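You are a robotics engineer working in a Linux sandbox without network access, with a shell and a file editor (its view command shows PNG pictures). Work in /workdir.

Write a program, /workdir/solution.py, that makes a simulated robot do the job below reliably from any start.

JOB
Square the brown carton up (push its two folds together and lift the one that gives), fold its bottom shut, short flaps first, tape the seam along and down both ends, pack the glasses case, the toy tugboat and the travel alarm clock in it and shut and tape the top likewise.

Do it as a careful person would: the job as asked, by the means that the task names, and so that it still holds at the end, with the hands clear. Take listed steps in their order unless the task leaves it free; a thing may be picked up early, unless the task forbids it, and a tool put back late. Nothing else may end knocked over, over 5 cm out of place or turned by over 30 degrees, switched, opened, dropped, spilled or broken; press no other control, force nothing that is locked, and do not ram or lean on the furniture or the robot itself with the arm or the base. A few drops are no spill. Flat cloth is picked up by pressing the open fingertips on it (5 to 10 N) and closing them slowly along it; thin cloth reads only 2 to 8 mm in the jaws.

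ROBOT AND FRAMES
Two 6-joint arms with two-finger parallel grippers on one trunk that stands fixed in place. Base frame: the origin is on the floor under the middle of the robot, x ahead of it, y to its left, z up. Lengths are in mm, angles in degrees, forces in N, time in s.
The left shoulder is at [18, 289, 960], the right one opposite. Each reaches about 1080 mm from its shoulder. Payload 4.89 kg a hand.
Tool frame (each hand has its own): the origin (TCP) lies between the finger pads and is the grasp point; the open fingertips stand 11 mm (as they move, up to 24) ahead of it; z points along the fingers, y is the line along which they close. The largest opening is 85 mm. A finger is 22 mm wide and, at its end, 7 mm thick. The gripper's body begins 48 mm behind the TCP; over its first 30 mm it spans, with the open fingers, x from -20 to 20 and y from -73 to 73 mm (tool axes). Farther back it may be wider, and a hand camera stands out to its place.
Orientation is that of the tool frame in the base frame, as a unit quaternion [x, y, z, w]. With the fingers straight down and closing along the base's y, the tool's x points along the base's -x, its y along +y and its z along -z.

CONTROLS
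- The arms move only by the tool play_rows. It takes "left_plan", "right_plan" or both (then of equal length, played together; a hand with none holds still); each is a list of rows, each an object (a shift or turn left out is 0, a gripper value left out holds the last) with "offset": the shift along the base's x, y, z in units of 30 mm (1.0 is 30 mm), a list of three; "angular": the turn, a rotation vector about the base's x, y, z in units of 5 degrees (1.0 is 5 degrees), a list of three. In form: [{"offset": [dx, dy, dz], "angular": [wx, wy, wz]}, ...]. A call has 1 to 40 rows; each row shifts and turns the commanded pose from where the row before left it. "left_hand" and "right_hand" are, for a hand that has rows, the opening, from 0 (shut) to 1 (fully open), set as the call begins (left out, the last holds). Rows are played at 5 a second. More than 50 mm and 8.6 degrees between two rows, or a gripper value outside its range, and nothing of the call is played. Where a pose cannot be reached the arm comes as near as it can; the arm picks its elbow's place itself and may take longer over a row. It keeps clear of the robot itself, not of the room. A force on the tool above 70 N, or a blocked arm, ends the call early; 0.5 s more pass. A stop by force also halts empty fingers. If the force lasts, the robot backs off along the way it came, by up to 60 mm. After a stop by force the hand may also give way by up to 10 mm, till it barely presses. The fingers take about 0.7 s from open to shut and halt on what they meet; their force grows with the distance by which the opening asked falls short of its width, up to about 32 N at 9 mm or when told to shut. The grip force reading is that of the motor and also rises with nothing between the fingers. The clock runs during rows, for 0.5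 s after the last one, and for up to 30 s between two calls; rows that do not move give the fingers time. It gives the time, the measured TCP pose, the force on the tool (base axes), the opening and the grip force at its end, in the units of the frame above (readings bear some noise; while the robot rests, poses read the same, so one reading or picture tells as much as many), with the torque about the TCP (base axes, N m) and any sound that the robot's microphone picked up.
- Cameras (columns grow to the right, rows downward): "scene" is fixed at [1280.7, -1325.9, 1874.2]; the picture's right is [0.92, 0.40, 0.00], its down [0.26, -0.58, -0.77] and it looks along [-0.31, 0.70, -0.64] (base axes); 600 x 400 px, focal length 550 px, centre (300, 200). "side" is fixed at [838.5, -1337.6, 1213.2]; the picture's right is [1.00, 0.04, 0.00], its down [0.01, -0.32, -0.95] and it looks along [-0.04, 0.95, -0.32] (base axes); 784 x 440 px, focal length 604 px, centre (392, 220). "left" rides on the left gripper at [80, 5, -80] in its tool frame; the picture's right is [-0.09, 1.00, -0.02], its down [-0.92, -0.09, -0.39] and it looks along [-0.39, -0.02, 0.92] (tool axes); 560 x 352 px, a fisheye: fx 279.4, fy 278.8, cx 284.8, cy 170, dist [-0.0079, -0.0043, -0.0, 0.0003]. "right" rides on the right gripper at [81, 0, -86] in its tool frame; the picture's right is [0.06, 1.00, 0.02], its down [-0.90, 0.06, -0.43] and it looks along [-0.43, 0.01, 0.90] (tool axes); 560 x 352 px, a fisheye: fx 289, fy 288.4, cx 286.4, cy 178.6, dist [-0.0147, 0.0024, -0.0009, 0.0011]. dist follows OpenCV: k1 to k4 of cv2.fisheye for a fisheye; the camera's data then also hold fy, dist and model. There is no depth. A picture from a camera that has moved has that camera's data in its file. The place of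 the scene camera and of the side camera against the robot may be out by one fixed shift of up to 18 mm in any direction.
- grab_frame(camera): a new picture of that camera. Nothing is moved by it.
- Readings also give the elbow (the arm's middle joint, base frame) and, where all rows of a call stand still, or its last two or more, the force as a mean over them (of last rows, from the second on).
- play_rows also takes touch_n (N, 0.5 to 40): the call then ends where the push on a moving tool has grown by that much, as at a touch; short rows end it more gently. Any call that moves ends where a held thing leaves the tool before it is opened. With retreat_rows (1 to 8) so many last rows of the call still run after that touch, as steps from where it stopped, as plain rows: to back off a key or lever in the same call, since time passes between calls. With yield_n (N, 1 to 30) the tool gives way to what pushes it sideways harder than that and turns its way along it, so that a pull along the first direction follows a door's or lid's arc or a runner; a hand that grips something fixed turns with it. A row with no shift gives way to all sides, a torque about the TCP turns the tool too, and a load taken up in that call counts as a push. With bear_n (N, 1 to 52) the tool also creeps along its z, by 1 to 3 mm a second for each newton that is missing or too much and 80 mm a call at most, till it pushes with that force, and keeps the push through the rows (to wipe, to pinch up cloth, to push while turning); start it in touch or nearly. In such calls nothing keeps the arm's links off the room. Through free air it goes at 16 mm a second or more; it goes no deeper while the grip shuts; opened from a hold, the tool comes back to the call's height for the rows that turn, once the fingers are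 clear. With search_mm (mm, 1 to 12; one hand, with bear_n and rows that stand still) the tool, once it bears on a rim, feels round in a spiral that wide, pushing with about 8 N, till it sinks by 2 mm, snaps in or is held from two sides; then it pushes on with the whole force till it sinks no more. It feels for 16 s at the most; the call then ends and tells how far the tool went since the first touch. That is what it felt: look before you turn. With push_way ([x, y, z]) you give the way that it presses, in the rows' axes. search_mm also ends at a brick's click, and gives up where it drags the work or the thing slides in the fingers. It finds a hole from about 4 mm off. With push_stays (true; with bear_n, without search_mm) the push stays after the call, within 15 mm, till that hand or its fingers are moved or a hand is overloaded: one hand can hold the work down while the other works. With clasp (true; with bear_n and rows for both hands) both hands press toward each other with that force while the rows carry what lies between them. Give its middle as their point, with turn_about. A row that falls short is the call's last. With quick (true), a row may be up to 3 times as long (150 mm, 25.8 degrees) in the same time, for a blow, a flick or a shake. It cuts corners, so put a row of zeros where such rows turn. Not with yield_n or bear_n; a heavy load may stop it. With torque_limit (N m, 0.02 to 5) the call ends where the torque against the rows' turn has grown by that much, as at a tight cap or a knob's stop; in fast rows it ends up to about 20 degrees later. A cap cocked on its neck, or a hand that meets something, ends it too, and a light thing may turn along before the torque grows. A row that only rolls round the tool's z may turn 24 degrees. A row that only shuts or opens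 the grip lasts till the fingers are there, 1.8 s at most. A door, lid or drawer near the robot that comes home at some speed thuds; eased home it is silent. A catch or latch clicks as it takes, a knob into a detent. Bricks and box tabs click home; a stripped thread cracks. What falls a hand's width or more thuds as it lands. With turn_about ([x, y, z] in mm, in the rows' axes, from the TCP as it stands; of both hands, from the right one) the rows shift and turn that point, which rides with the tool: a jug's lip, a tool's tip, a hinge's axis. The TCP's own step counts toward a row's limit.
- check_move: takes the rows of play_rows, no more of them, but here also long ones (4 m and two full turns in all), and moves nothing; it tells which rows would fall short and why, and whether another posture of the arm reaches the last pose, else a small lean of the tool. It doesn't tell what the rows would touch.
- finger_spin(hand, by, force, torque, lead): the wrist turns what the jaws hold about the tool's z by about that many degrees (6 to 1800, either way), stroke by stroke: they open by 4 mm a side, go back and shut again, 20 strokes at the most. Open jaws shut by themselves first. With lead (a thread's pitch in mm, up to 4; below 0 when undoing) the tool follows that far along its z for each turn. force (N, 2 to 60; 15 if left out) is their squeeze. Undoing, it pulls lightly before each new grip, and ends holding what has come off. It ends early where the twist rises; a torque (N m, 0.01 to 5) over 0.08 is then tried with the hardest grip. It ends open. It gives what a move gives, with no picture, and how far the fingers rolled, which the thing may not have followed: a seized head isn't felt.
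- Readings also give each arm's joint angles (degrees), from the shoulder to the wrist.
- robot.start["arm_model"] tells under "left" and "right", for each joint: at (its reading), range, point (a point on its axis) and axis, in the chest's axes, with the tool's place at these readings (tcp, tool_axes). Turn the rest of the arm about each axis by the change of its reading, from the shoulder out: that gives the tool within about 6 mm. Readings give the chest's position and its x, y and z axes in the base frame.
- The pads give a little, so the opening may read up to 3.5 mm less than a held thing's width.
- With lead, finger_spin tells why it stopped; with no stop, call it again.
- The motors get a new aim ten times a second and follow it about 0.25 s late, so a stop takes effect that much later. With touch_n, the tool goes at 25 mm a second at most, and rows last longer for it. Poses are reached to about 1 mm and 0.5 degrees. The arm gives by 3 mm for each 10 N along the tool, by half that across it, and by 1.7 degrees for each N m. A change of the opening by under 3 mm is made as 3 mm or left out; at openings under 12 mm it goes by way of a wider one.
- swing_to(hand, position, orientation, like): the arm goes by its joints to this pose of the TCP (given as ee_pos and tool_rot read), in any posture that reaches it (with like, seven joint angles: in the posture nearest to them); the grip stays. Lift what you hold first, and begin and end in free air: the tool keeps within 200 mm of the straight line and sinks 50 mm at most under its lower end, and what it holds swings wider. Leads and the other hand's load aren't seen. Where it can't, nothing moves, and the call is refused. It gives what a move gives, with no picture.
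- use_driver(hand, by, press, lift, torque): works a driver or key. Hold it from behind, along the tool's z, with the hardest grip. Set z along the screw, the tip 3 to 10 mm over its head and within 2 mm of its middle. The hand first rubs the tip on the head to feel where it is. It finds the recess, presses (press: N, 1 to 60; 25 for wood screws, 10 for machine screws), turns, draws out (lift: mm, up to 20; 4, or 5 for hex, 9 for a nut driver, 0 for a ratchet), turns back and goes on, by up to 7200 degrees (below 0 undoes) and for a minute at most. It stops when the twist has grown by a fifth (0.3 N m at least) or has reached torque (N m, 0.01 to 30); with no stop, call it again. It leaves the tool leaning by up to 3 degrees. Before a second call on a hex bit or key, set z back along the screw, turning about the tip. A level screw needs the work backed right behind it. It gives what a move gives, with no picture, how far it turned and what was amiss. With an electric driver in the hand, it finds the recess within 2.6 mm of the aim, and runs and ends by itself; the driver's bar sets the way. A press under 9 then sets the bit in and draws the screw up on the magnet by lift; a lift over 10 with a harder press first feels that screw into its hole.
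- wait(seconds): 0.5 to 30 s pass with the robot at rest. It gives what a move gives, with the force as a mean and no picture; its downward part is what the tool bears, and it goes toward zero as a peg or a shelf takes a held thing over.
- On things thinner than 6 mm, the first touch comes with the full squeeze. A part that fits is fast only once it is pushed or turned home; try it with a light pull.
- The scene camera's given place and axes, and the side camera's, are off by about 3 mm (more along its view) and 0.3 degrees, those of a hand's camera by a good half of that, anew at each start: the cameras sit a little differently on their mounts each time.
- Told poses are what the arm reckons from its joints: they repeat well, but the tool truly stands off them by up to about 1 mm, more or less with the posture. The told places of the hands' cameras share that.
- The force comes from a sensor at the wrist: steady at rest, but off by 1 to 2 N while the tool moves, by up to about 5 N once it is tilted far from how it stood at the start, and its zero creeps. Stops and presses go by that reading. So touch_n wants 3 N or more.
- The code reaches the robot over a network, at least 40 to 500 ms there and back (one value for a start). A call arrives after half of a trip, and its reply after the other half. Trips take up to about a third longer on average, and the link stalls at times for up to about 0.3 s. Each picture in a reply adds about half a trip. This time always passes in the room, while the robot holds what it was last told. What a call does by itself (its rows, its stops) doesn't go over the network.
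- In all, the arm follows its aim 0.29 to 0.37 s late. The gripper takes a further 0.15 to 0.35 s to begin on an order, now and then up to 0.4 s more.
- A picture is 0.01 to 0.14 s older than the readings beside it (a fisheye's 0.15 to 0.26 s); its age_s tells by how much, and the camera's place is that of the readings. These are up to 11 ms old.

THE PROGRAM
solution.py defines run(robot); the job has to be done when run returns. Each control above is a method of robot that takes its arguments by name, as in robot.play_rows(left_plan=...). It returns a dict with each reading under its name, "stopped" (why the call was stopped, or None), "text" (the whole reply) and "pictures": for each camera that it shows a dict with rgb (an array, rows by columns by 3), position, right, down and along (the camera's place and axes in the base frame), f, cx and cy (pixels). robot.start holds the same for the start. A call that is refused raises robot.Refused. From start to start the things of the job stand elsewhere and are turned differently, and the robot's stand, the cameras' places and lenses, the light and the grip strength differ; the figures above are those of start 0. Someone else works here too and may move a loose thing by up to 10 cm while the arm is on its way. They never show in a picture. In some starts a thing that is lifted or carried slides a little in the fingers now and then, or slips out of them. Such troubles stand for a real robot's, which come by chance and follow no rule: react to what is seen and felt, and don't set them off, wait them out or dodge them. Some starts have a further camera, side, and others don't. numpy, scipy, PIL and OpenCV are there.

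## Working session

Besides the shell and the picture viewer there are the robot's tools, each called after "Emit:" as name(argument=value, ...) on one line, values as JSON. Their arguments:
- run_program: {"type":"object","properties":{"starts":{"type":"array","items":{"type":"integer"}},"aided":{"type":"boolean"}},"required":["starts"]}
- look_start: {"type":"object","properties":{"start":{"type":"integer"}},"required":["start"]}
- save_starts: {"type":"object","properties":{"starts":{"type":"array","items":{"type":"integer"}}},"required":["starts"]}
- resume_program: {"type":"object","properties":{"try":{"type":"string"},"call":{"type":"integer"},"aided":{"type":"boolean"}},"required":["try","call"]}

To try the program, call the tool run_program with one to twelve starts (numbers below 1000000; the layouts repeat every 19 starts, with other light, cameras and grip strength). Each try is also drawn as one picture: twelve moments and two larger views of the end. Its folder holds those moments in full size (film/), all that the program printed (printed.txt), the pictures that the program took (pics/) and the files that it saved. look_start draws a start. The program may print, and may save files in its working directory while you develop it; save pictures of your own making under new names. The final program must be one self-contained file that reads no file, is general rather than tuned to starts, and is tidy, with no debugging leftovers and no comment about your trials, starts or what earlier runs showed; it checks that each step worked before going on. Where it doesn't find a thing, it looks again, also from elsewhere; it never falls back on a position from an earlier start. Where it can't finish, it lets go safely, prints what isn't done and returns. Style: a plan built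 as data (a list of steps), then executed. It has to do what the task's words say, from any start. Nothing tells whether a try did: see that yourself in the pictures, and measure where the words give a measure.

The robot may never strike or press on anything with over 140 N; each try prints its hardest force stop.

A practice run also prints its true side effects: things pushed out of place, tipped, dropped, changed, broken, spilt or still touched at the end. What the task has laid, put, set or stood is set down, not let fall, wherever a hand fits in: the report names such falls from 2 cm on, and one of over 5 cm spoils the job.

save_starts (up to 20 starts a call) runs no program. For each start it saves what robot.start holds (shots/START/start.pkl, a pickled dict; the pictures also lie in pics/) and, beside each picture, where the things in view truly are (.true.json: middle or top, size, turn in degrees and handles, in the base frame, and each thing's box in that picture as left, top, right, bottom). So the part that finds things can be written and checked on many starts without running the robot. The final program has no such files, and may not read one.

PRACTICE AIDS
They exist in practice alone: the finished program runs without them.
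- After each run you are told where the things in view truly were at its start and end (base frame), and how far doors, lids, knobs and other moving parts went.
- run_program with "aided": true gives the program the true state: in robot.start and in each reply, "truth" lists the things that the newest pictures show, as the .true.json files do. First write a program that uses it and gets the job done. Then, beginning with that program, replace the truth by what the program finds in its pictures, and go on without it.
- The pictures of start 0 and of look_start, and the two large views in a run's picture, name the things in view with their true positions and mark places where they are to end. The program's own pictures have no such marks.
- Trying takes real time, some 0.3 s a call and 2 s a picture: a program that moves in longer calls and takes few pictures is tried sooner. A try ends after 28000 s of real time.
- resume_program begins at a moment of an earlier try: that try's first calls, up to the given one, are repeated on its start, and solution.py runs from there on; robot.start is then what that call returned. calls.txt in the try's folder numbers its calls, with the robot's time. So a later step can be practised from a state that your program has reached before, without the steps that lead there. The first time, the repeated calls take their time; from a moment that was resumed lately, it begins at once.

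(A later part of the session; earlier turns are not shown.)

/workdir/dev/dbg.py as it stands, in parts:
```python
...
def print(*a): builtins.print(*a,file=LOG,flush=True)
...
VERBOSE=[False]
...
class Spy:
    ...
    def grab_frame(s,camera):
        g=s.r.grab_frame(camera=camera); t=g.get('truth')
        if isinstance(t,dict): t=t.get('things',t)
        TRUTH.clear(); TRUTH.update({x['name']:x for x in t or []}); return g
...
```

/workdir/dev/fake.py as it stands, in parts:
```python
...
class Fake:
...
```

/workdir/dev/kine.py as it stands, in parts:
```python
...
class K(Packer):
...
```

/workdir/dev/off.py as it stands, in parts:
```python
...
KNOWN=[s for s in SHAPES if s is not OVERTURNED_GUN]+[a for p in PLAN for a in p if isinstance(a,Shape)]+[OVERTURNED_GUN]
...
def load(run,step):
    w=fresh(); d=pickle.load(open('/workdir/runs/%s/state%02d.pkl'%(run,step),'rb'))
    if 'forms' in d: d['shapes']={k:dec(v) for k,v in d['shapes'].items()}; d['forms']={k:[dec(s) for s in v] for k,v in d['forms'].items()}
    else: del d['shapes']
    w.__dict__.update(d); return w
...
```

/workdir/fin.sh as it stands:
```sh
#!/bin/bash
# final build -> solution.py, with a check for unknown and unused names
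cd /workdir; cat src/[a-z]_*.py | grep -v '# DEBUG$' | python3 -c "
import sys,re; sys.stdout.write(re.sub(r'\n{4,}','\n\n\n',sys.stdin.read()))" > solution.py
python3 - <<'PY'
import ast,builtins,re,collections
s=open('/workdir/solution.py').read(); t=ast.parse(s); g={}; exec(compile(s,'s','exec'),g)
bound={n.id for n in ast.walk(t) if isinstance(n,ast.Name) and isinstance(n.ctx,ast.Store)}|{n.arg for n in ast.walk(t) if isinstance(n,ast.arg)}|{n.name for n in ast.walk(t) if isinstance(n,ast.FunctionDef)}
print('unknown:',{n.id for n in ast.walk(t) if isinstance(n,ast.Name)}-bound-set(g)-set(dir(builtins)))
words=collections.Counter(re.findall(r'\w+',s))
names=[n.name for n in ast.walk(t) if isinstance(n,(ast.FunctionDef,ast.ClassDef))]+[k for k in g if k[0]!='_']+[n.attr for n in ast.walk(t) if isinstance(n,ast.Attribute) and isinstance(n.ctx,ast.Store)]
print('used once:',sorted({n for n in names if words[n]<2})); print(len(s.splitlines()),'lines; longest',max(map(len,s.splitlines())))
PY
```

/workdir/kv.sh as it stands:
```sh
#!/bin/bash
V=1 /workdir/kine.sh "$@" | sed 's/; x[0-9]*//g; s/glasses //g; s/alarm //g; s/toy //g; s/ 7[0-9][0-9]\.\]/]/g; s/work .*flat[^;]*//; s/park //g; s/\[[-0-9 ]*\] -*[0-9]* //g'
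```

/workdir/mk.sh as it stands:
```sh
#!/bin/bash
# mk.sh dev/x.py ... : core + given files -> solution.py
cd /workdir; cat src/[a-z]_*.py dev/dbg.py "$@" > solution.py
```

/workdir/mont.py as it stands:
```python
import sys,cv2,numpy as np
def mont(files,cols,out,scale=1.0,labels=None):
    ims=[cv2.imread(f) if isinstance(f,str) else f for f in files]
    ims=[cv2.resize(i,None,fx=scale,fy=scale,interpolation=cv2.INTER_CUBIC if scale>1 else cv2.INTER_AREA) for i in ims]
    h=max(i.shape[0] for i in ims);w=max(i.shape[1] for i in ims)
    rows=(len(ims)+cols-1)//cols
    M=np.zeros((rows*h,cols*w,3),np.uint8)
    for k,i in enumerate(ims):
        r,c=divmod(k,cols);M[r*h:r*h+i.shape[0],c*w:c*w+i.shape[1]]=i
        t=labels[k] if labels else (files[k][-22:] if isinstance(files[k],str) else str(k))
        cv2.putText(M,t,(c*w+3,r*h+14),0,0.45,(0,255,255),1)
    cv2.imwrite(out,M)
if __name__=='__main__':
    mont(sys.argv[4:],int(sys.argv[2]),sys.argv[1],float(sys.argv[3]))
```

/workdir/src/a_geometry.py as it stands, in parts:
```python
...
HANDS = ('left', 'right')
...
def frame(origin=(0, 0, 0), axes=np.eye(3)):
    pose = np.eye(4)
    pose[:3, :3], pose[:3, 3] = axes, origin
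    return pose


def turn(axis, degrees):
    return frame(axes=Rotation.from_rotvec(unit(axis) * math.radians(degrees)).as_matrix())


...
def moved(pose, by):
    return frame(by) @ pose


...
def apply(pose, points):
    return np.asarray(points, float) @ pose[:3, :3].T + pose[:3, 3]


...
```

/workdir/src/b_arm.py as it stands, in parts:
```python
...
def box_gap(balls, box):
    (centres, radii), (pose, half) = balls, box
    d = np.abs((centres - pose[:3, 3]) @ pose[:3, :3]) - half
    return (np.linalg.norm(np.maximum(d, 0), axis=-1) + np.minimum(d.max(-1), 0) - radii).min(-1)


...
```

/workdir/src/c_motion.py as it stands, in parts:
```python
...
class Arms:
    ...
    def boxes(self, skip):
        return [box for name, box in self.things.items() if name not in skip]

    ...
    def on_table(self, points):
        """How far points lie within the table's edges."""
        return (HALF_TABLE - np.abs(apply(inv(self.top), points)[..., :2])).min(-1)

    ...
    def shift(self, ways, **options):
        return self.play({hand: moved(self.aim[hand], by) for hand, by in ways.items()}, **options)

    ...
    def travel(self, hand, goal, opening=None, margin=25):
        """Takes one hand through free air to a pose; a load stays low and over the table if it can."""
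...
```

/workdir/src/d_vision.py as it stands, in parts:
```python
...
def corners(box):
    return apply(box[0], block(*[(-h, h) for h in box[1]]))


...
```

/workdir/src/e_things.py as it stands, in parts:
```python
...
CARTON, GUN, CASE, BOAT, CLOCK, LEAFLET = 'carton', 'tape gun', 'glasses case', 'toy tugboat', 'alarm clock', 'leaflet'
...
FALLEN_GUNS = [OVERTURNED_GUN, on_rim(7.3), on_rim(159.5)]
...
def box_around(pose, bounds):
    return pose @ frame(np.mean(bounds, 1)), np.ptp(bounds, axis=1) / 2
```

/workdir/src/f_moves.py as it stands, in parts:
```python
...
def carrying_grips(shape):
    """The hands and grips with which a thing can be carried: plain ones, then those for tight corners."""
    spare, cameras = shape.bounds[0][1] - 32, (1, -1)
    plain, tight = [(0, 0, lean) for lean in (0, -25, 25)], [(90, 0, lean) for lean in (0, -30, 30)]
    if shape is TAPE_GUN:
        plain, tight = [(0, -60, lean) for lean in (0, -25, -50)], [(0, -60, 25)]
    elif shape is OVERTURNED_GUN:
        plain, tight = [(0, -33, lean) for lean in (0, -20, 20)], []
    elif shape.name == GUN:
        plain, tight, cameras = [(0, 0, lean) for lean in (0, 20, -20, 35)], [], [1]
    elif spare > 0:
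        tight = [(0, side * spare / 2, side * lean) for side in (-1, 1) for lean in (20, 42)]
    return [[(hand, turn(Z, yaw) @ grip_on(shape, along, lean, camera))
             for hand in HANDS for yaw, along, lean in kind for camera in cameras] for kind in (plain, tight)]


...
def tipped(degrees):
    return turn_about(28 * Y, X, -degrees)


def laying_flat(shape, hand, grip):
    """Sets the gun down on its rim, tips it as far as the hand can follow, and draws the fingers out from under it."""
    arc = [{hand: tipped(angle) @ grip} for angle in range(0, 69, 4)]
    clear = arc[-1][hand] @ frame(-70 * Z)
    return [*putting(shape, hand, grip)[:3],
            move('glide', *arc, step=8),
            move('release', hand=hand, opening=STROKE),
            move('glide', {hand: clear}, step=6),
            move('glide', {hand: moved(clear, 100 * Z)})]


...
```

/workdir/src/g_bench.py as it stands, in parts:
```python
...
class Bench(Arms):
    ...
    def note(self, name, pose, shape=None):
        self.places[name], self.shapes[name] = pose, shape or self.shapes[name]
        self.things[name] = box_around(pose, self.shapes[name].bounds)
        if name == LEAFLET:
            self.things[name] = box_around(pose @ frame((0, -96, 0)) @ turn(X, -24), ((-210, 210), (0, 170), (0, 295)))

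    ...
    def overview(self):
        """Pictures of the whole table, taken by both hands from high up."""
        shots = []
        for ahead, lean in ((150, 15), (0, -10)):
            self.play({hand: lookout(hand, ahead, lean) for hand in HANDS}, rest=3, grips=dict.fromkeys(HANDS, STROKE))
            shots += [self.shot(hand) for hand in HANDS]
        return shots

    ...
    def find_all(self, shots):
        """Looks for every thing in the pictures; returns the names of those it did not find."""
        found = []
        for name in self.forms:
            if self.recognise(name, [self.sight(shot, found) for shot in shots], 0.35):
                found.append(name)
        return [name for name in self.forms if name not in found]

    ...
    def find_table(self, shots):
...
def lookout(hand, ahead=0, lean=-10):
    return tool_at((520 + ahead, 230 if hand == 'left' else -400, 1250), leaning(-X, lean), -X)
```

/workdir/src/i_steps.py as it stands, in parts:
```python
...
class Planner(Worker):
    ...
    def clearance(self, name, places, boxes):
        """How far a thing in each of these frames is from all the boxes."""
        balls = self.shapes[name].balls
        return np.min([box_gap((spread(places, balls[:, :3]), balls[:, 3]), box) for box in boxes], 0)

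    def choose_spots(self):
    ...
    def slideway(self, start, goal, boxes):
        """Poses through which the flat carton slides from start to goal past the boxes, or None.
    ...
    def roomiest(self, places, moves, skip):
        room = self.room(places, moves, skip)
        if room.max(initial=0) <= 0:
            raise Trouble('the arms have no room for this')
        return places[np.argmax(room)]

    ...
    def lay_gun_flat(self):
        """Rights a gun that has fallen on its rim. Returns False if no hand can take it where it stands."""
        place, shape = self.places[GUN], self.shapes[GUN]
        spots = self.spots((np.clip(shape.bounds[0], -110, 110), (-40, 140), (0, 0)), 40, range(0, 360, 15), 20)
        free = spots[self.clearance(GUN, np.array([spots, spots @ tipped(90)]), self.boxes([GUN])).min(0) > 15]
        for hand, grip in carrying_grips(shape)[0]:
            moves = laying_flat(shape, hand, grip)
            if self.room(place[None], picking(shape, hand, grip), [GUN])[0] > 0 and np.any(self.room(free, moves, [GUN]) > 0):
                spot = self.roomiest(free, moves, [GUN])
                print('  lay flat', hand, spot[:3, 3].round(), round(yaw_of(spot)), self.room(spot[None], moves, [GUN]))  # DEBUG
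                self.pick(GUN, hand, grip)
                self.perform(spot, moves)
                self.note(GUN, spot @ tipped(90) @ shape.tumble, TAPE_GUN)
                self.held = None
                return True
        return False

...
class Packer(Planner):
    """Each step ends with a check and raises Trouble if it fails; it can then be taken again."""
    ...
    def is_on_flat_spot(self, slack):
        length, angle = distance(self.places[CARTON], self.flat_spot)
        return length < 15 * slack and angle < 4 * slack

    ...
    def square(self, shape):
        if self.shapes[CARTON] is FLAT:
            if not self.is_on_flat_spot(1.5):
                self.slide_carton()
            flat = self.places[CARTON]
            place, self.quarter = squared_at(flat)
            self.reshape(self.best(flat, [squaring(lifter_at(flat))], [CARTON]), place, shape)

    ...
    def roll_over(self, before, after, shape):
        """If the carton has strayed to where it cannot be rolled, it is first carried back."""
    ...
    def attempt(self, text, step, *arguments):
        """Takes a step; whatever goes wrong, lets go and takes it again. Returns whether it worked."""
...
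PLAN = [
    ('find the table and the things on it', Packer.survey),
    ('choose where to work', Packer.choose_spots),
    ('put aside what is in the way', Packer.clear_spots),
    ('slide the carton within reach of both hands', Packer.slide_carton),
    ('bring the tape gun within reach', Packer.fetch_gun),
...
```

```bash
cd /workdir && sed -i 's/for lean in (0, 20, -20, 35)\], \[\], \[1\]/for lean in (0, 20, -12, 40)], [], [1]/' src/f_moves.py && cat > dev/x236.py <<'EOF'
def run(robot):
    VERBOSE[0]=True; w=Packer(Spy(robot)); w.table=716.5; w.forms[CARTON]=[PLAN[9][3]]
    w.shift(dict.fromkeys(HANDS,60*Z))
    for h in HANDS: w.travel(h,lookout(h))
    w.find_table(w.overview()); w.forms[GUN]+=FALLEN_GUNS; w.find_all(w.overview())
    w.choose_flat_spot=lambda: w.reserved.update(sliding=[]); w.choose_spots(); del w.reserved['sliding']
    P=Packer.release
    def rel(s,*a,**k):
        robot.grab_frame(camera='scene'); P(s,*a,**k)
    Packer.release=rel
    for st in PLAN[10:11]:
        if not w.attempt(*st): builtins.print('GAVE UP'); break
EOF
./mk.sh dev/x236.py
```

```text
(no output)
```

Emit:
resume_program(try="064_start236", call=237, aided=true)

```text
start 236: the program crashed; ended at 744 s after 16 calls; force stops 0; side effects: none; picture: runs/068_start236/film.png
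truly, at the start (base frame, mm): brown carton middle [840.0, -325.0, 718.0], turned -56.0 degrees; glasses case middle [692.0, -242.0, 733.0], turned -129.0 degrees; brown carton inside top [805.0, -349.0, 795.0], turned -56.0 degrees; toy tugboat middle [720.0, -53.0, 739.0], turned 131.0 degrees; travel alarm clock middle [843.0, -151.0, 744.0], turned 12.0 degrees; brown carton left wall middle [821.0, -296.0, 725.0], turned to 2.0 degrees (shut 90.0, open 0.0); brown carton left top flap middle [889.0, -250.0, 725.0], turned to 0.0 degrees (shut 90.0, open 0.0); brown carton left bottom flap middle [752.0, -342.0, 725.0], turned to 0.0 degrees (shut 90.0, open 0.0)
truly, at the end (base frame, mm): brown carton middle [573.0, -114.0, 841.0], turned -50.0 degrees; glasses case middle [893.0, 52.0, 733.0], turned -136.0 degrees; brown carton inside top [632.0, -65.0, 883.0], turned -50.0 degrees; toy tugboat middle [756.0, 132.0, 739.0], turned 134.0 degrees; travel alarm clock middle [921.0, -83.0, 744.0], turned 0.0 degrees; brown carton left bottom flap middle [585.0, -8.0, 887.0], turned to 87.2 degrees (shut 90.0, open 0.0)
truly, parts that move: brown carton left wall turns from 90 (shut) to 0 (open) degrees: 2 at the start, 2 to 135 on the way, 89.9 at the end; brown carton left top flap turns from 90 (shut) to 0 (open) degrees: 0 at the start, -0.1 to 0 on the way, -0.1 at the end; brown carton left bottom flap turns from 90 (shut) to 0 (open) degrees: 0 at the start, 0 to 123.2 on the way, 87.2 at the end; brown carton front top flap turns from 90 (shut) to 0 (open) degrees: 0 at the start, -0.1 to 2 on the way, 1.1 at the end; brown carton front bottom flap turns from 90 (shut) to 0 (open) degrees: 0 at the start, 0 to 90 on the way, 52.6 at the end;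 brown carton back wall turns from 90 (shut) to 0 (open) degrees: 178 at the start, 45 to 178 on the way, 90.1 at the end; brown carton back bottom flap turns from 90 (shut) to 0 (open) degrees: 0 at the start, 0 to 90 on the way, 52.6 at the end; brown carton back top flap turns from 90 (shut) to 0 (open) degrees: 0 at the start, 0 to 0.8 on the way, 0.8 at the end
Traceback (most recent call last):
  File "solution.py", line 1971, in run
    w.choose_flat_spot=lambda: w.reserved.update(sliding=[]); w.choose_spots(); del w.reserved['sliding']
                                                              ~~~~~~~~~~~~~~^^
  File "solution.py", line 1461, in choose_spots
    raise Trouble('no spot of the table suits both arms')
<run_path>.Trouble: no spot of the table suits both arms
```

```bash
cd /workdir && cat runs/068_start236/log.txt; ls runs/068_start236/pics/*.png | xargs -n1 basename | tr '\n' ' '; python3 mont.py /tmp/a.png 2 0.8 $(ls runs/068_start236/pics/*t.png | tail -4)
```

```text
  find leaflet (1191,-175) -52  0.84/117383 0.56/101553
  find gun (703,170) -65  0.24/-2028
  find carton (633,-64) 130 err 0 1 -0 0.72/102649
  find case (891,49) -136 err -4 -1 0 0.71/8991 0.64/7830
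  find tugboat (937,-395) 116 err 553 -69 18 0.63/3776 0.55/3894
  find clock (921,-83) -87 err 0 -0 -3 0.88/2803 0.61/2069
  find leaflet (1190,-174) -52  0.82/114671 0.52/99867
  find gun (849,-311) -47  0.24/-1986 0.37/16812 0.40/22740 0.74/26904
  find carton (633,-65) -50 err -0 -1 -0 0.76/102441
  find case (891,50) -136 err -3 -0 0 0.66/8875 0.61/7658
  find tugboat (750,133) 133 err -5 -4 1 0.71/1319 0.61/998
  find clock (921,-83) 93 err -0 0 -3 0.88/2811 0.61/2089
282_right.png 289_left.png 290_right.png 292_left.png 293_right.png 295_left.png 296_right.png 298_left.png 299_right.png 
```

View /tmp/a.png

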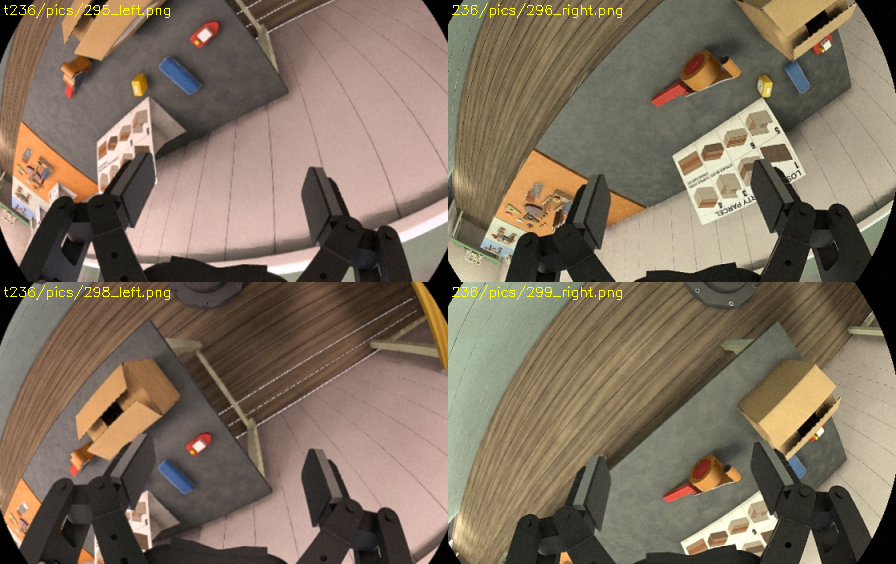

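```bash
cd /workdir && sed -i "s/w.choose_spots(); del/g=w.things.pop(GUN); w.can_lift=lambda *a:[1]; w.choose_spots(); del w.can_lift; w.things[GUN]=g; del/" dev/x236.py && ./mk.sh dev/x236.py
```

```text
(no output)
```

Emit:
resume_program(try="064_start236", call=237, aided=true)

```text
start 236: the program ran to its end; ended at 1081 s after 134 calls; force stops 0; side effects: none; picture: runs/069_start236/film.png
truly, at the start (base frame, mm): brown carton middle [840.0, -325.0, 718.0], turned -56.0 degrees; glasses case middle [692.0, -242.0, 733.0], turned -129.0 degrees; brown carton inside top [805.0, -349.0, 795.0], turned -56.0 degrees; toy tugboat middle [720.0, -53.0, 739.0], turned 131.0 degrees; travel alarm clock middle [843.0, -151.0, 744.0], turned 12.0 degrees; brown carton left wall middle [821.0, -296.0, 725.0], turned to 2.0 degrees (shut 90.0, open 0.0); brown carton left top flap middle [889.0, -250.0, 725.0], turned to 0.0 degrees (shut 90.0, open 0.0); brown carton left bottom flap middle [752.0, -342.0, 725.0], turned to 0.0 degrees (shut 90.0, open 0.0)
truly, at the end (base frame, mm): brown carton middle [575.0, -114.0, 841.0], turned -49.0 degrees; glasses case middle [893.0, 52.0, 733.0], turned -136.0 degrees; brown carton inside top [633.0, -64.0, 883.0], turned -49.0 degrees; toy tugboat middle [756.0, 132.0, 739.0], turned 134.0 degrees; travel alarm clock middle [921.0, -83.0, 744.0], turned 0.0 degrees; brown carton left bottom flap middle [585.0, -8.0, 885.0], turned to 89.9 degrees (shut 90.0, open 0.0); brown carton left wall middle [560.0, 21.0, 841.0], turned to 89.9 degrees (shut 90.0, open 0.0); brown carton front bottom flap middle [604.0, -89.0, 889.0], turned to 90.2 degrees (shut 90.0, open 0.0);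 brown carton back bottom flap middle [662.0, -39.0, 889.0], turned to 90.2 degrees (shut 90.0, open 0.0); brown carton back wall middle [691.0, -14.0, 841.0], turned to 90.1 degrees (shut 90.0, open 0.0); brown carton left top flap middle [560.0, 21.0, 758.0], turned to -0.1 degrees (shut 90.0, open 0.0); brown carton right bottom flap middle [681.0, -120.0, 885.0], turned to 89.9 degrees (shut 90.0, open 0.0); brown carton front top flap middle [575.0, -114.0, 754.0], turned to 0.8 degrees (shut 90.0, open 0.0); brown carton back top flap middle [691.0, -15.0, 754.0], turned to 1.3 degrees (shut 90.0, open 0.0); brown carton right wall middle [706.0, -149.0, 841.0], turned to 89.9 degrees (shut 90.0, open 0.0); brown carton right top flap middle [706.0, -149.0, 758.0], turned to -0.0 degrees (shut 90.0, open 0.0)
truly, parts that move: brown carton left wall turns from 90 (shut) to 0 (open) degrees: 2 at the start, 2 to 89.9 on the way, 89.9 at the end; brown carton left top flap turns from 90 (shut) to 0 (open) degrees: 0 at the start, -0.1 to 0 on the way, -0.1 at the end; brown carton left bottom flap turns from 90 (shut) to 0 (open) degrees: 0 at the start, 0 to 90 on the way, 89.9 at the end; brown carton back bottom flap turns from 90 (shut) to 0 (open) degrees: 52.6 at the start, 52.6 to 90.2 on the way, 90.2 at the end; brown carton right wall turns from 90 (shut) to 0 (open) degrees: 89.9 at the start, 89.8 to 89.9 on the way, 89.9 at the end; brown carton right bottom flap turns from 90 (shut) to 0 (open) degrees: 87.2 at the start, 87.2 to 90 on the way, 89.9 at the end; brown carton right top flap turns from 90 (shut) to 0 (open) degrees: -0 at the start, -0 to -0 on the way, -0 at the end; brown carton front bottom flap turns from 90 (shut) to 0 (open) degrees: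 52.6 at the start, 52.6 to 90.3 on the way, 90.2 at the end
```

```bash
cd /workdir && sed -n 13,48p runs/069_start236/log.txt | cut -c1-170; ls runs/069_start236/pics/*.png | xargs -n1 basename | tr '\n' ' '; python3 mont.py /tmp/a.png 3 0.7 $(ls runs/069_start236/pics/*.png | sed -n 10,18p)
```

```text
  work [637. -74. 716.] -50 1.46
  locate gun (848,-312) -48 err 28 2 -0 tilt 90 0.18/-741 0.46/4773 0.47/6824 0.86/8515
  lay flat right [ 773. -248.  716.] -165 [25.]
  verify tape gun -0.29
  verify tape gun -0.40
    take l F[-0.0,0.1,0.5] off o85 g0 | r F[-0.2,0.5,1.1] off o54 g29  t793
    glide r F[0.2,0.5,-4.5] off o54  t795
    land r F[0.6,0.3,1.7] off o54  t813
    glide r F[3.5,-2.3,0.3] off o54  t819
    glide r F[2.7,-3.0,3.1] off o85  t826
    glide r F[3.1,-2.8,4.1] off o85  t828
  locate gun (776,-395) -6 err 0 1 0 1.00/2493 0.55/4483 0.47/4197 0.40/2791
  locate gun (775,-396) -6 err 0 2 0 1.00/2656 0.63/5494 0.43/4094 0.38/2782
  park tape gun right [ 922. -423.  716.] 30 0.41
  verify tape gun -0.83
  verify tape gun -0.46
    take l F[-0.2,0.3,0.3] off o85 g0 | r F[-0.0,0.6,0.6] off o22 g29  t850
    glide r F[0.3,0.6,-4.0] off o22  t853
    land r F[0.5,-0.7,2.2] off o22  t866
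    glide r F[0.3,0.7,4.2] off o44  t871
  locate gun (923,-422) 30 err 1 1 0 1.00/3422 0.56/5607 0.41/4984 0.41/4431
  verify tape gun -0.77
  verify tape gun -0.73
    take l F[-0.5,-0.1,0.7] off o85 g0 | r F[0.4,-1.1,1.4] off o22 g29  t903
    glide r F[-0.3,-1.0,-3.7] off o22  t905
  verify carton 0.04
    feel l F[1.0,-0.6,14.4] off[0.0,0.0,-6.2] o88  t924
  gauge -0.0 1.2 q0.83
    roll r F[4.0,0.0,-0.4] off[-0.6,0.0,0.0] o22 ['rip'] t949
    glide r F[0.4,0.3,0.1] off o22 ['rip'] t956
    roll r F[0.5,0.2,8.7] off[-0.6,0.0,0.9] o22 ['rip'] t968
    glide l F[0.2,-0.2,0.2] off o85 ['rip'] t971
    feel l F[-2.5,0.0,14.1] off[0.0,0.0,-3.7] o41 ['rip'] t988
    roll r F[0.3,0.5,7.2] off[-0.6,0.0,-2.4] o22 ['rip'] t1004
    glide r F[-0.9,0.4,0.1] off o22 ['rip'] t1011
    roll r F[-6.4,0.2,1.0] off[-4.2,0.0,-2.4] o22 ['rip'] t1023
283_right.png 289_left.png 290_right.png 292_left.png 293_right.png 295_left.png 296_right.png 298_left.png 299_right.png 302_right.png 306_right.png 308_right.png 317_scene.png 322_right.png 324_right.png 327_right.png 329_right.png 337_scene.png 341_right.png 345_right.png 347_right.png 352_left.png 364_right.png 415_scene.png 419_right.png 421_right.png 423_right.png 
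```

View /tmp/a.png

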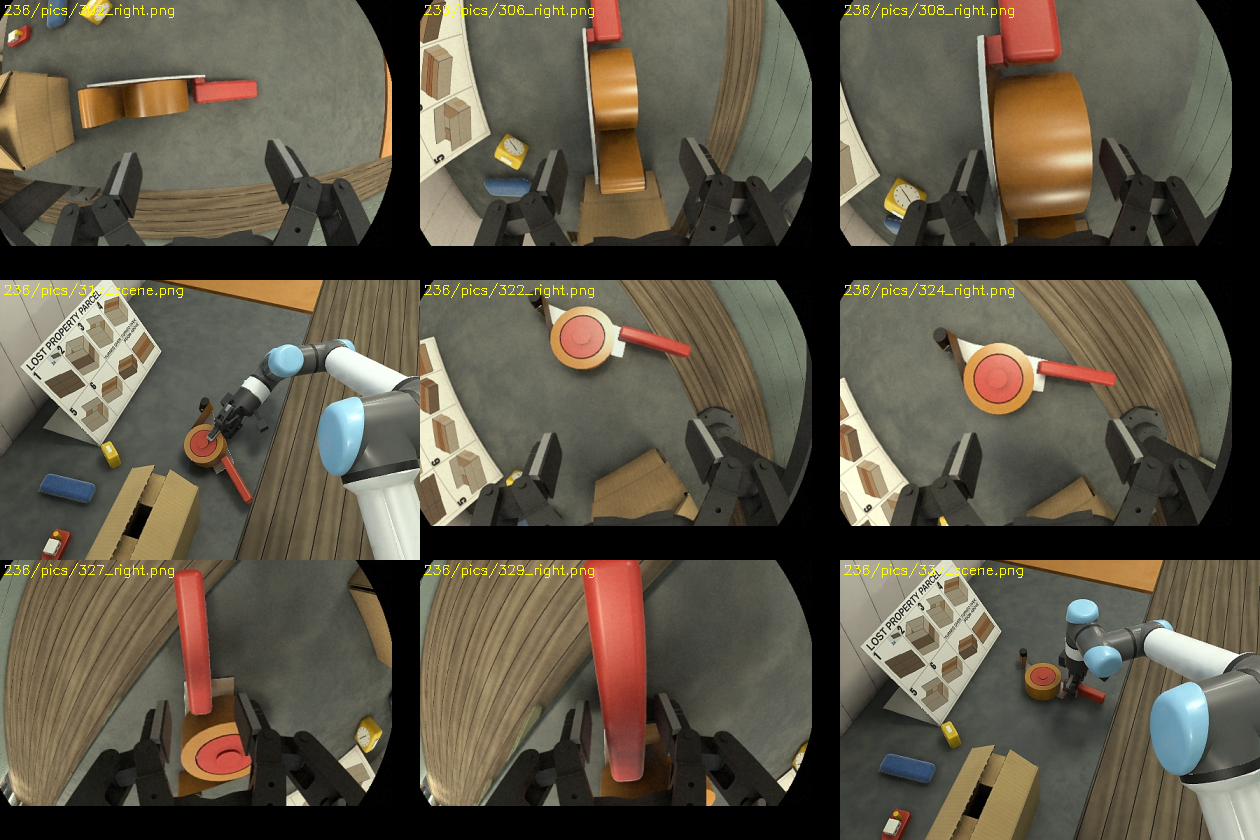

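```bash
cd /workdir && cat > tmp/e.py <<'EOF'
import sys; sys.path.insert(0,'dev'); from ed import *
sub('src/f_moves.py',("frame(-70 * Z)\n    return [*putting","frame(-95 * Z)\n    return [*putting"))
sub('src/i_steps.py',
('''        place, shape = self.places[GUN], self.shapes[GUN]
        spots = self.spots((np.clip(shape.bounds[0], -110, 110), (-40, 140), (0, 0)), 40, range(0, 360, 15), 20)
        free = spots[self.clearance(GUN, np.array([spots, spots @ tipped(90)]), self.boxes([GUN])).min(0) > 15]
''','''        place, shape, drawn_along = self.places[GUN], self.shapes[GUN], moved(tipped(90), 40 * Y)
        spots = self.spots((np.clip(shape.bounds[0], -110, 110), (-40, 180), (0, 0)), 40, range(0, 360, 15), 20)
        free = spots[self.clearance(GUN, np.array([spots, spots @ drawn_along]), self.boxes([GUN])).min(0) > 20]
'''),
("spot @ tipped(90) @ shape.tumble","spot @ drawn_along @ shape.tumble"))
EOF
python3 tmp/e.py && ./fin.sh; cat dev/mc.py | cut -c1-330
```

```text
unknown: {'trouble'}
used once: ['run']
1886 lines; longest 130
"""Monte Carlo: things displaced just before they are fetched. mc.py layout"""
import sys,copy
N=int(sys.argv[1]); del sys.argv[1:]; exec(open('/workdir/dev/kine.py').read())
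f=Fake(globals(),pickle.load(open('/workdir/shots/%d/start.pkl'%N,'rb'))); w=K(f); w.n=N; rng=np.random.default_rng(N); res=[]
def clone(w):
    f=w.robot; w.robot=None; memo={id(s):s for s in KNOWN}; v=copy.deepcopy(w,memo); w.robot=f; v.robot=copy.copy(f); v.robot.P=dict(f.P); v.robot.o=dict(f.o); return v
D=K.draw
def drawing(s,*a): print('DRAW'); return D(s,*a)
K.draw=drawing
for i,(text,step,*a) in enumerate(PLAN[:16]):
    step=getattr(K,step.__name__); name=a[0] if 'pack' in text else GUN if text=='tape the bottom' else None
    if name:
        r=''
        for k in range(int(os.environ.get('K',5))):
            v=clone(w)
            while 1:
                P=moved(w.places[name],apply(turn(Z,rng.uniform(0,360)),rng.uniform(40,100)*X))@turn(Z,rng.normal(0,25))
                if v.clearance(name,P[None],v.boxes([name]))[0]>0 and v.on_table(P[:3,3])>40: break
            v.note(name,P); out=io.StringIO()
            with contextlib.redirect_stdout(out):
                try: step(v,*a); e=''
                except Trouble as x: e='[%s %s c%.0f]'%(str(x).replace('the ',''),show(P),w.clearance(name,P[None],w.boxes([name]))[0])
            o=out.getvalue(); r+=' '+('p'*o.count('park')+'d'*o.count('DRAW') or '.')+e
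        res.append(name.split()[-1]+r)
    with contextlib.redirect_stdout(io.StringIO()): step(w,*a)
print(N,' | '.join(res))
```

```bash
cd /workdir && cat runs/05[3-9]_*/printed.txt runs/06[34]_*/printed.txt | sed 's/^T [0-9]* //; s/^Could not [^:]*: //; s/row [0-9]*/row/; s/\.$//' | cut -c1-80 | sort | uniq -c | sort -rn | head -24; cat > dev/mb.py <<'EOF'
"""Monte Carlo: carton displaced before steps. mb.py layout"""
import sys,copy
N=int(sys.argv[1]); del sys.argv[1:]; exec(open('/workdir/dev/kine.py').read())
f=Fake(globals(),pickle.load(open('/workdir/shots/%d/start.pkl'%N,'rb'))); w=K(f); w.n=N; rng=np.random.default_rng(N); res=[]
def clone(w):
    f=w.robot; w.robot=None; memo={id(s):s for s in KNOWN}; v=copy.deepcopy(w,memo); w.robot=f; v.robot=copy.copy(f); v.robot.P=dict(f.P); v.robot.o=dict(f.o); return v
D=K.carry_back
def cb(s,*a): print('BACK'); D(s,*a); print('DONE')
K.carry_back=cb
R=float(os.environ.get('R',60))
for i,(text,step,*a) in enumerate(PLAN[:13]):
    step=getattr(K,step.__name__)
    if i in (5,6,7,11,12):
        r=''
        for k in range(int(os.environ.get('K',4))):
            v=clone(w)
            while 1:
                P=moved(w.places[CARTON],apply(turn(Z,rng.uniform(0,360)),rng.uniform(20,R)*X))@turn(Z,rng.normal(0,R/8))
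                if min(box_gap((corners(b),np.zeros(8)),box_around(P,v.shapes[CARTON].bounds)) for b in v.boxes([CARTON]))>0 and v.on_table(P[:3,3])>70: break
            v.note(CARTON,P); out=io.StringIO()
            with contextlib.redirect_stdout(out):
                try:
                    step(v,*a); e=''
                    if i==5: K.roll_over(v,*PLAN[6][2:])
                except Trouble as x: e='[%s]'%(str(x).replace('the ','')[:22])
            o=out.getvalue(); r+=' '+('b'*o.count('BACK')+'+'*o.count('DONE') or '.')+e
        res.append('%d:'%i+r)
    with contextlib.redirect_stdout(io.StringIO()): step(w,*a)
print(N,' | '.join(res))
EOF
time (seq 0 18 | OMP_NUM_THREADS=1 OPENBLAS_NUM_THREADS=1 timeout 570 xargs -P2 -I{} python3 dev/mb.py {} 2>&1 | sed 's/arms have no room for /NR/g' | sort -n)
```

```text
     29 The carton is packed, shut and taped
     18 stopped in row (left hand): the held thing left the tool
     16 the tape gun lies out of reach
     16 the tape gun is not to be seen as it should be
     12 stopped in row (right hand): the held thing left the tool
      8 the table is not where it seems to be
      8 the right hand does not hold what it should
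      8 the arms have no room for this
      6 the tape gun cannot be taken
      5 the tape gun sits askew in the hand
      5 the alarm clock has moved
      4 the glasses case has moved
      4 GAVE UP
      3 the left hand cannot reach [1242.  228.  925.]
      3 the carton is not to be seen as it should be
      3 the carton has moved
      3 Not done: tape the bottom; lay the carton on its side; stand it on its bottom; p
      2 the tape gun has moved
      1 the toy tugboat has moved
      1 the tape was not heard to rip
      1 the tape does not hold the seam and both ends
      1 the left hand does not hold what it should
      1 the left hand cannot reach [1241.  228.  925.]
      1 stopped in row (left hand): the force on the tool passed its limit at 70 N (the 
                                                    ~~~~^^^^^^
                               ~~~~~~~~~~~~^^^^^^^^^^^^^^
                    ~~~~~~~~~~^^^^^
    (hand, grip), = self.fetch(GUN)
    means, hand, moves, goal = self.drawing(name, [name])
    raise OutOfReach('the %s lies out of reach' % name)
    self.draw(name)
    with contextlib.redirect_stdout(io.StringIO()): step(w,*a)
    ~~~~~~~~~^^^^^^
  File "/workdir/dev/mb.py", line 28, in <module>
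  File "/workdir/src/i_steps.py", line 224, in drawing
  File "/workdir/src/i_steps.py", line 236, in draw
  File "/workdir/src/i_steps.py", line 316, in fetch
  File "/workdir/src/i_steps.py", line 429, in tape
0 5: . . . . | 6: . . . . | 7: . b+ . b+ | 11: . . . . | 12: . . . .
OutOfReach: the tape gun lies out of reach
Traceback (most recent call last):
1 5: . . . . | 6: . . . . | 7: b+ . b+ b+ | 11: . . . . | 12: . . . .
2 5: . . . . | 6: . . . . | 7: b+ . b+ b+ | 11: . . . . | 12: . b+ . .
3 5: . . . . | 6: . . . . | 7: b+ . . . | 11: . . . .[there is no room for r] | 12: . . . .
4 5: .[something is in way of] .[something is in way of] .[something is in way of] .[something is in way of] | 6: b+ . . . | 7: . . . b+ | 11: . . . b[NR] | 12: b[NR] b+ . b[NR]
5 5: . . . . | 6: . . . . | 7: b+ b+ . . | 11: . . . . | 12: . . . .
6 5: . . . . | 6: . . . . | 7: b+ . . . | 11: . . . . | 12: . . . .
7 5: . . . . | 6: . . . . | 7: b+ b+ . b+ | 11: . . . . | 12: . . . .
8 5: . . . . | 6: . . . . | 7: . b+ . . | 11: . . . . | 12: . . . .
9 5: . . . . | 6: . . . .[there is no room for r] | 7: b+ b+ b+ . | 11: . . . . | 12: . . . .
10 5: . . . . | 6: . . . . | 7: . . . . | 11: . . . . | 12: . . . .
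11 5: . . . . | 6: . . . . | 7: b[NR] b+ . . | 11: . . . . | 12: . . . .
12 5: . . . . | 6: . . . . | 7: b+ . b+ . | 11: . . . . | 12: . . . .[there is no room for l]
13 5: . . b+ . | 6: . b+ . b+ | 7: b+ . b+ b+ | 11: . . . b[NR] | 12: . . . b[NR]
14 5: . . . . | 6: . . . . | 7: . . b+ b+ | 11: . . . . | 12: . . . .
16 5: . . . . | 6: . . . . | 7: . b+ b+ . | 11: . . . . | 12: . . . .
17 5: . . . . | 6: . . . . | 7: . b+ b+ b+ | 11: . . . . | 12: . . . .
18 5: . . . . | 6: b+ b+ . . | 7: . b+ b+ . | 11: . . . . | 12: . . . .
real	6m54.509s
user	13m6.962s
sys	0m8.791s
```

```bash
cd /workdir && cat > tmp/e.py <<'EOF'
import sys; sys.path.insert(0,'dev'); from ed import *
sub('src/i_steps.py',
("            if not self.is_on_flat_spot(1.5):\n","            if not self.is_on_flat_spot(1.5) and self.slideway(self.places[CARTON], self.flat_spot, self.boxes([CARTON])):\n"))
EOF
python3 tmp/e.py && timeout 575 ./kv.sh | cut -c1-110
```

```text
0 ok sim 967 cpu 26 ; case left 0.45; clock right 0.78
1 ok sim 1059 cpu 27 ; case left 0.4; tugboat left 0.84; clock right 0.85; draw tape gun fingering right by (-
2 ok sim 987 cpu 37 ; case left 0.42; tugboat left 0.76; clock left 0.47
3 ok sim 1127 cpu 26 ; case right 0.41; tugboat left 0.68; clock left 0.76; draw tape gun fingering right by (
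4 ok sim 957 cpu 27 ; case left 1.44; tape gun left 0.49
5 ok sim 1034 cpu 34 ; case left 0.31; tugboat left 0.76; clock left 0.87; tape gun right 0.32
6 ok sim 1073 cpu 27 ; case left 0.4; tugboat right 0.58; clock left 0.75; draw tape gun fingering right by (-
7 ok sim 1145 cpu 27 ; case left 0.5; tugboat left 0.6; clock left 0.78; draw tape gun raking right by (-130,3
8 ok sim 1035 cpu 18 ; case right 1.36; tugboat left 0.69; clock right 0.49; draw tape gun fingering right by 
9 ok sim 959 cpu 30 ; case left 0.3; tugboat left 1.02; clock left 0.66; draw tape gun fingering right by (-12
10 ok sim 985 cpu 22 ; case left 0.31; tugboat left 0.72; clock left 0.88; draw tape gun fingering right by (-
11 ok sim 1205 cpu 24 ; case left 0.73; tugboat right 1.32; clock left 1.09; draw tape gun raking left by (-13
12 ok sim 957 cpu 26 ; case left 0.65; clock left 0.8
13 ok sim 997 cpu 35 ; case left 0.89; tugboat right 0.72; clock right 0.83
14 ok sim 977 cpu 22 ; case left 0.39; tugboat left 0.86; clock left 0.93; draw tape gun fingering right by (-
15 FAIL tape the bottom: the tape gun lies out of reach sim 355 cpu 10 ; case right 0.76; tugboat left 1.65; c
16 ok sim 1043 cpu 20 ; case left 0.62; tugboat left 0.47; clock right 0.89; draw tape gun fingering right by 
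17 ok sim 952 cpu 20 ; tugboat left 0.65; clock left 0.82; draw tape gun fingering right by (-128,25) to 960
18 ok sim 1083 cpu 21 ; case left 1.15; tugboat right 0.95; clock left 1.34; draw tape gun fingering right by 
```

```bash
cd /workdir && cat dev/ends.py; python3 dev/ends.py 064
```

```text
import sys,glob
from PIL import Image, ImageDraw
fs=[f for a in sys.argv[1:] for f in sorted(glob.glob('/workdir/runs/%s*/film.png'%a))]
W,H=768,240; im=Image.new('RGB',(2*W,H*((len(fs)+1)//2)))
for i,f in enumerate(fs):
    p=Image.open(f).convert('RGB'); p=p.crop((0,600,1280,1000)).resize((W,H),Image.LANCZOS); ImageDraw.Draw(p).text((3,3),f.split('/')[-2],fill='yellow'); im.paste(p,(W*(i%2),H*(i//2)))
im.save('/tmp/a.png')
```

View /tmp/a.png

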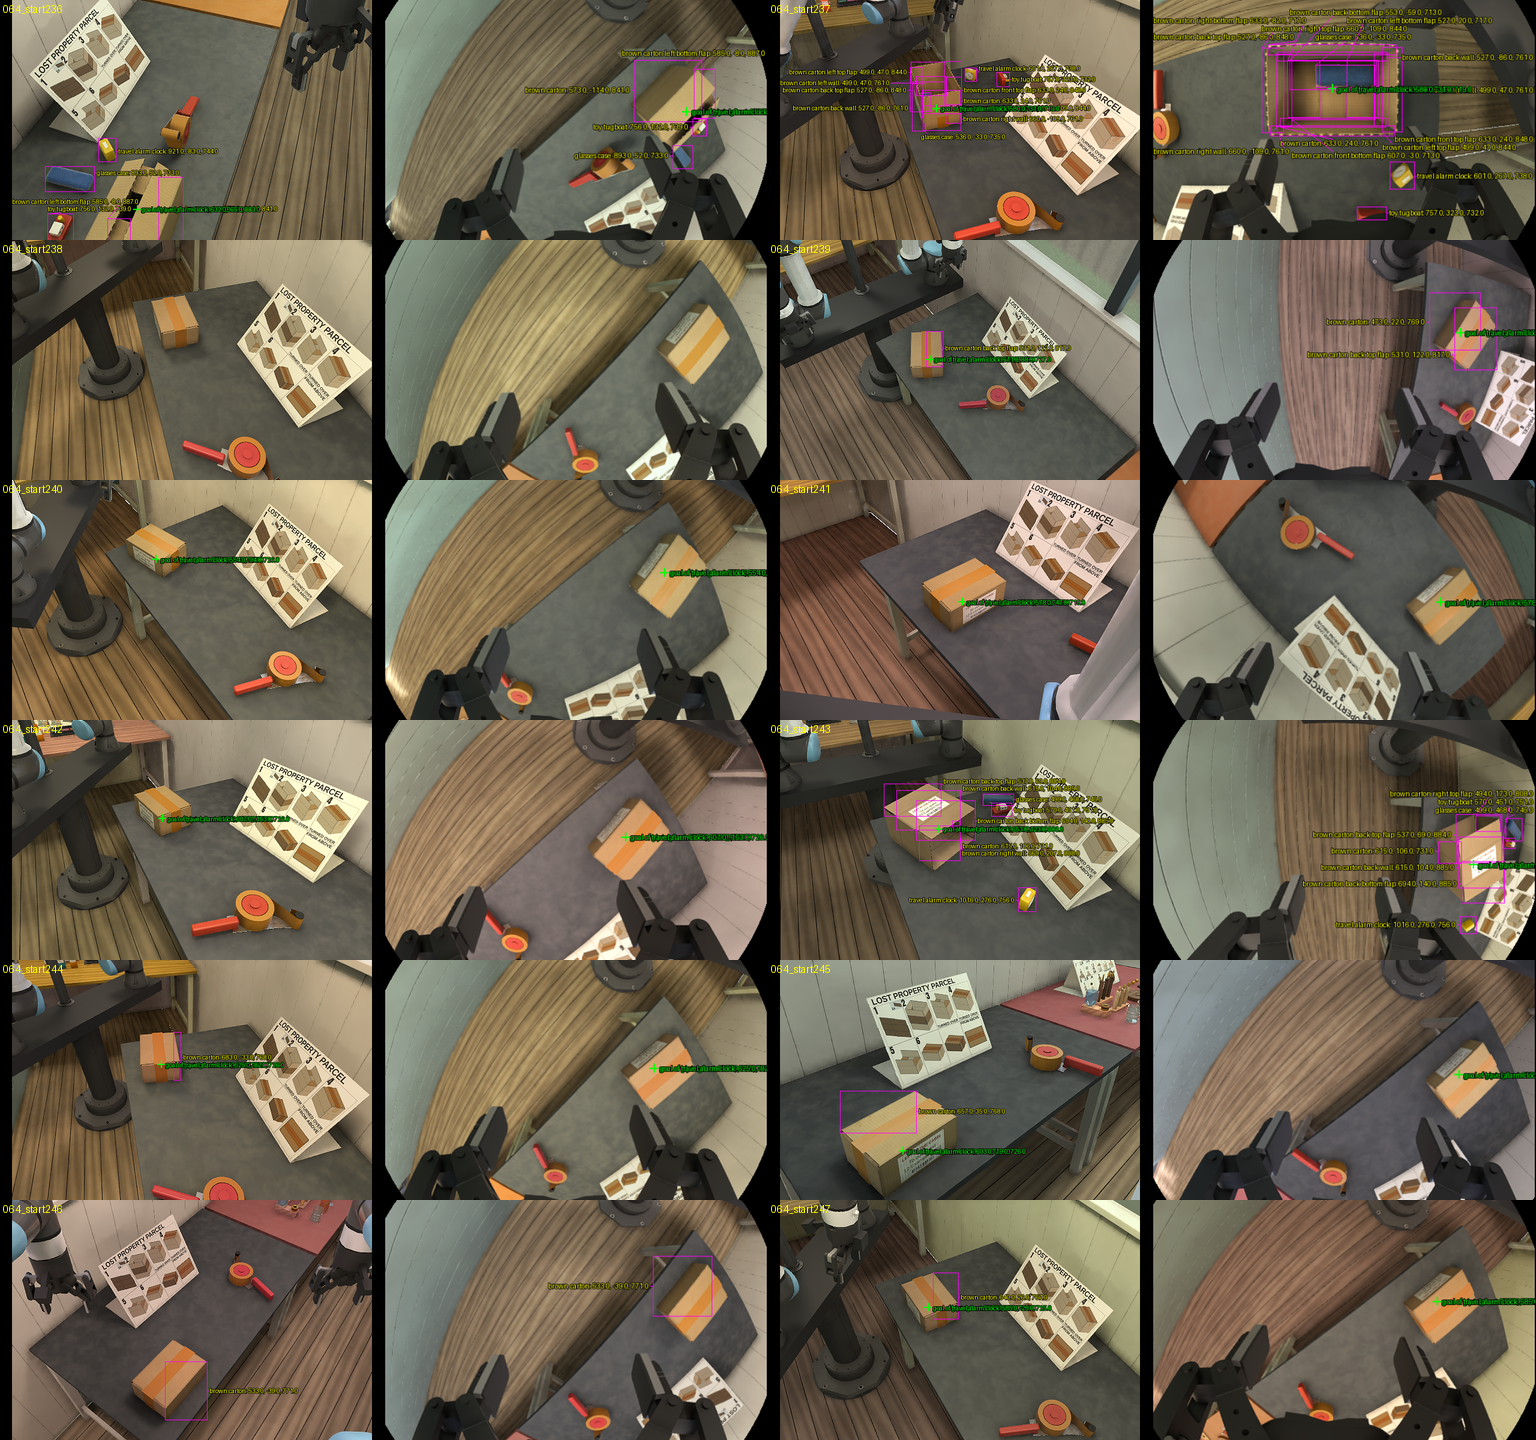

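```bash
cd /workdir && ./fin.sh && mkdir -p bak/070 && cp -r src solution.py bak/070/
```

```text
unknown: {'trouble'}
used once: ['run']
1886 lines; longest 130
```

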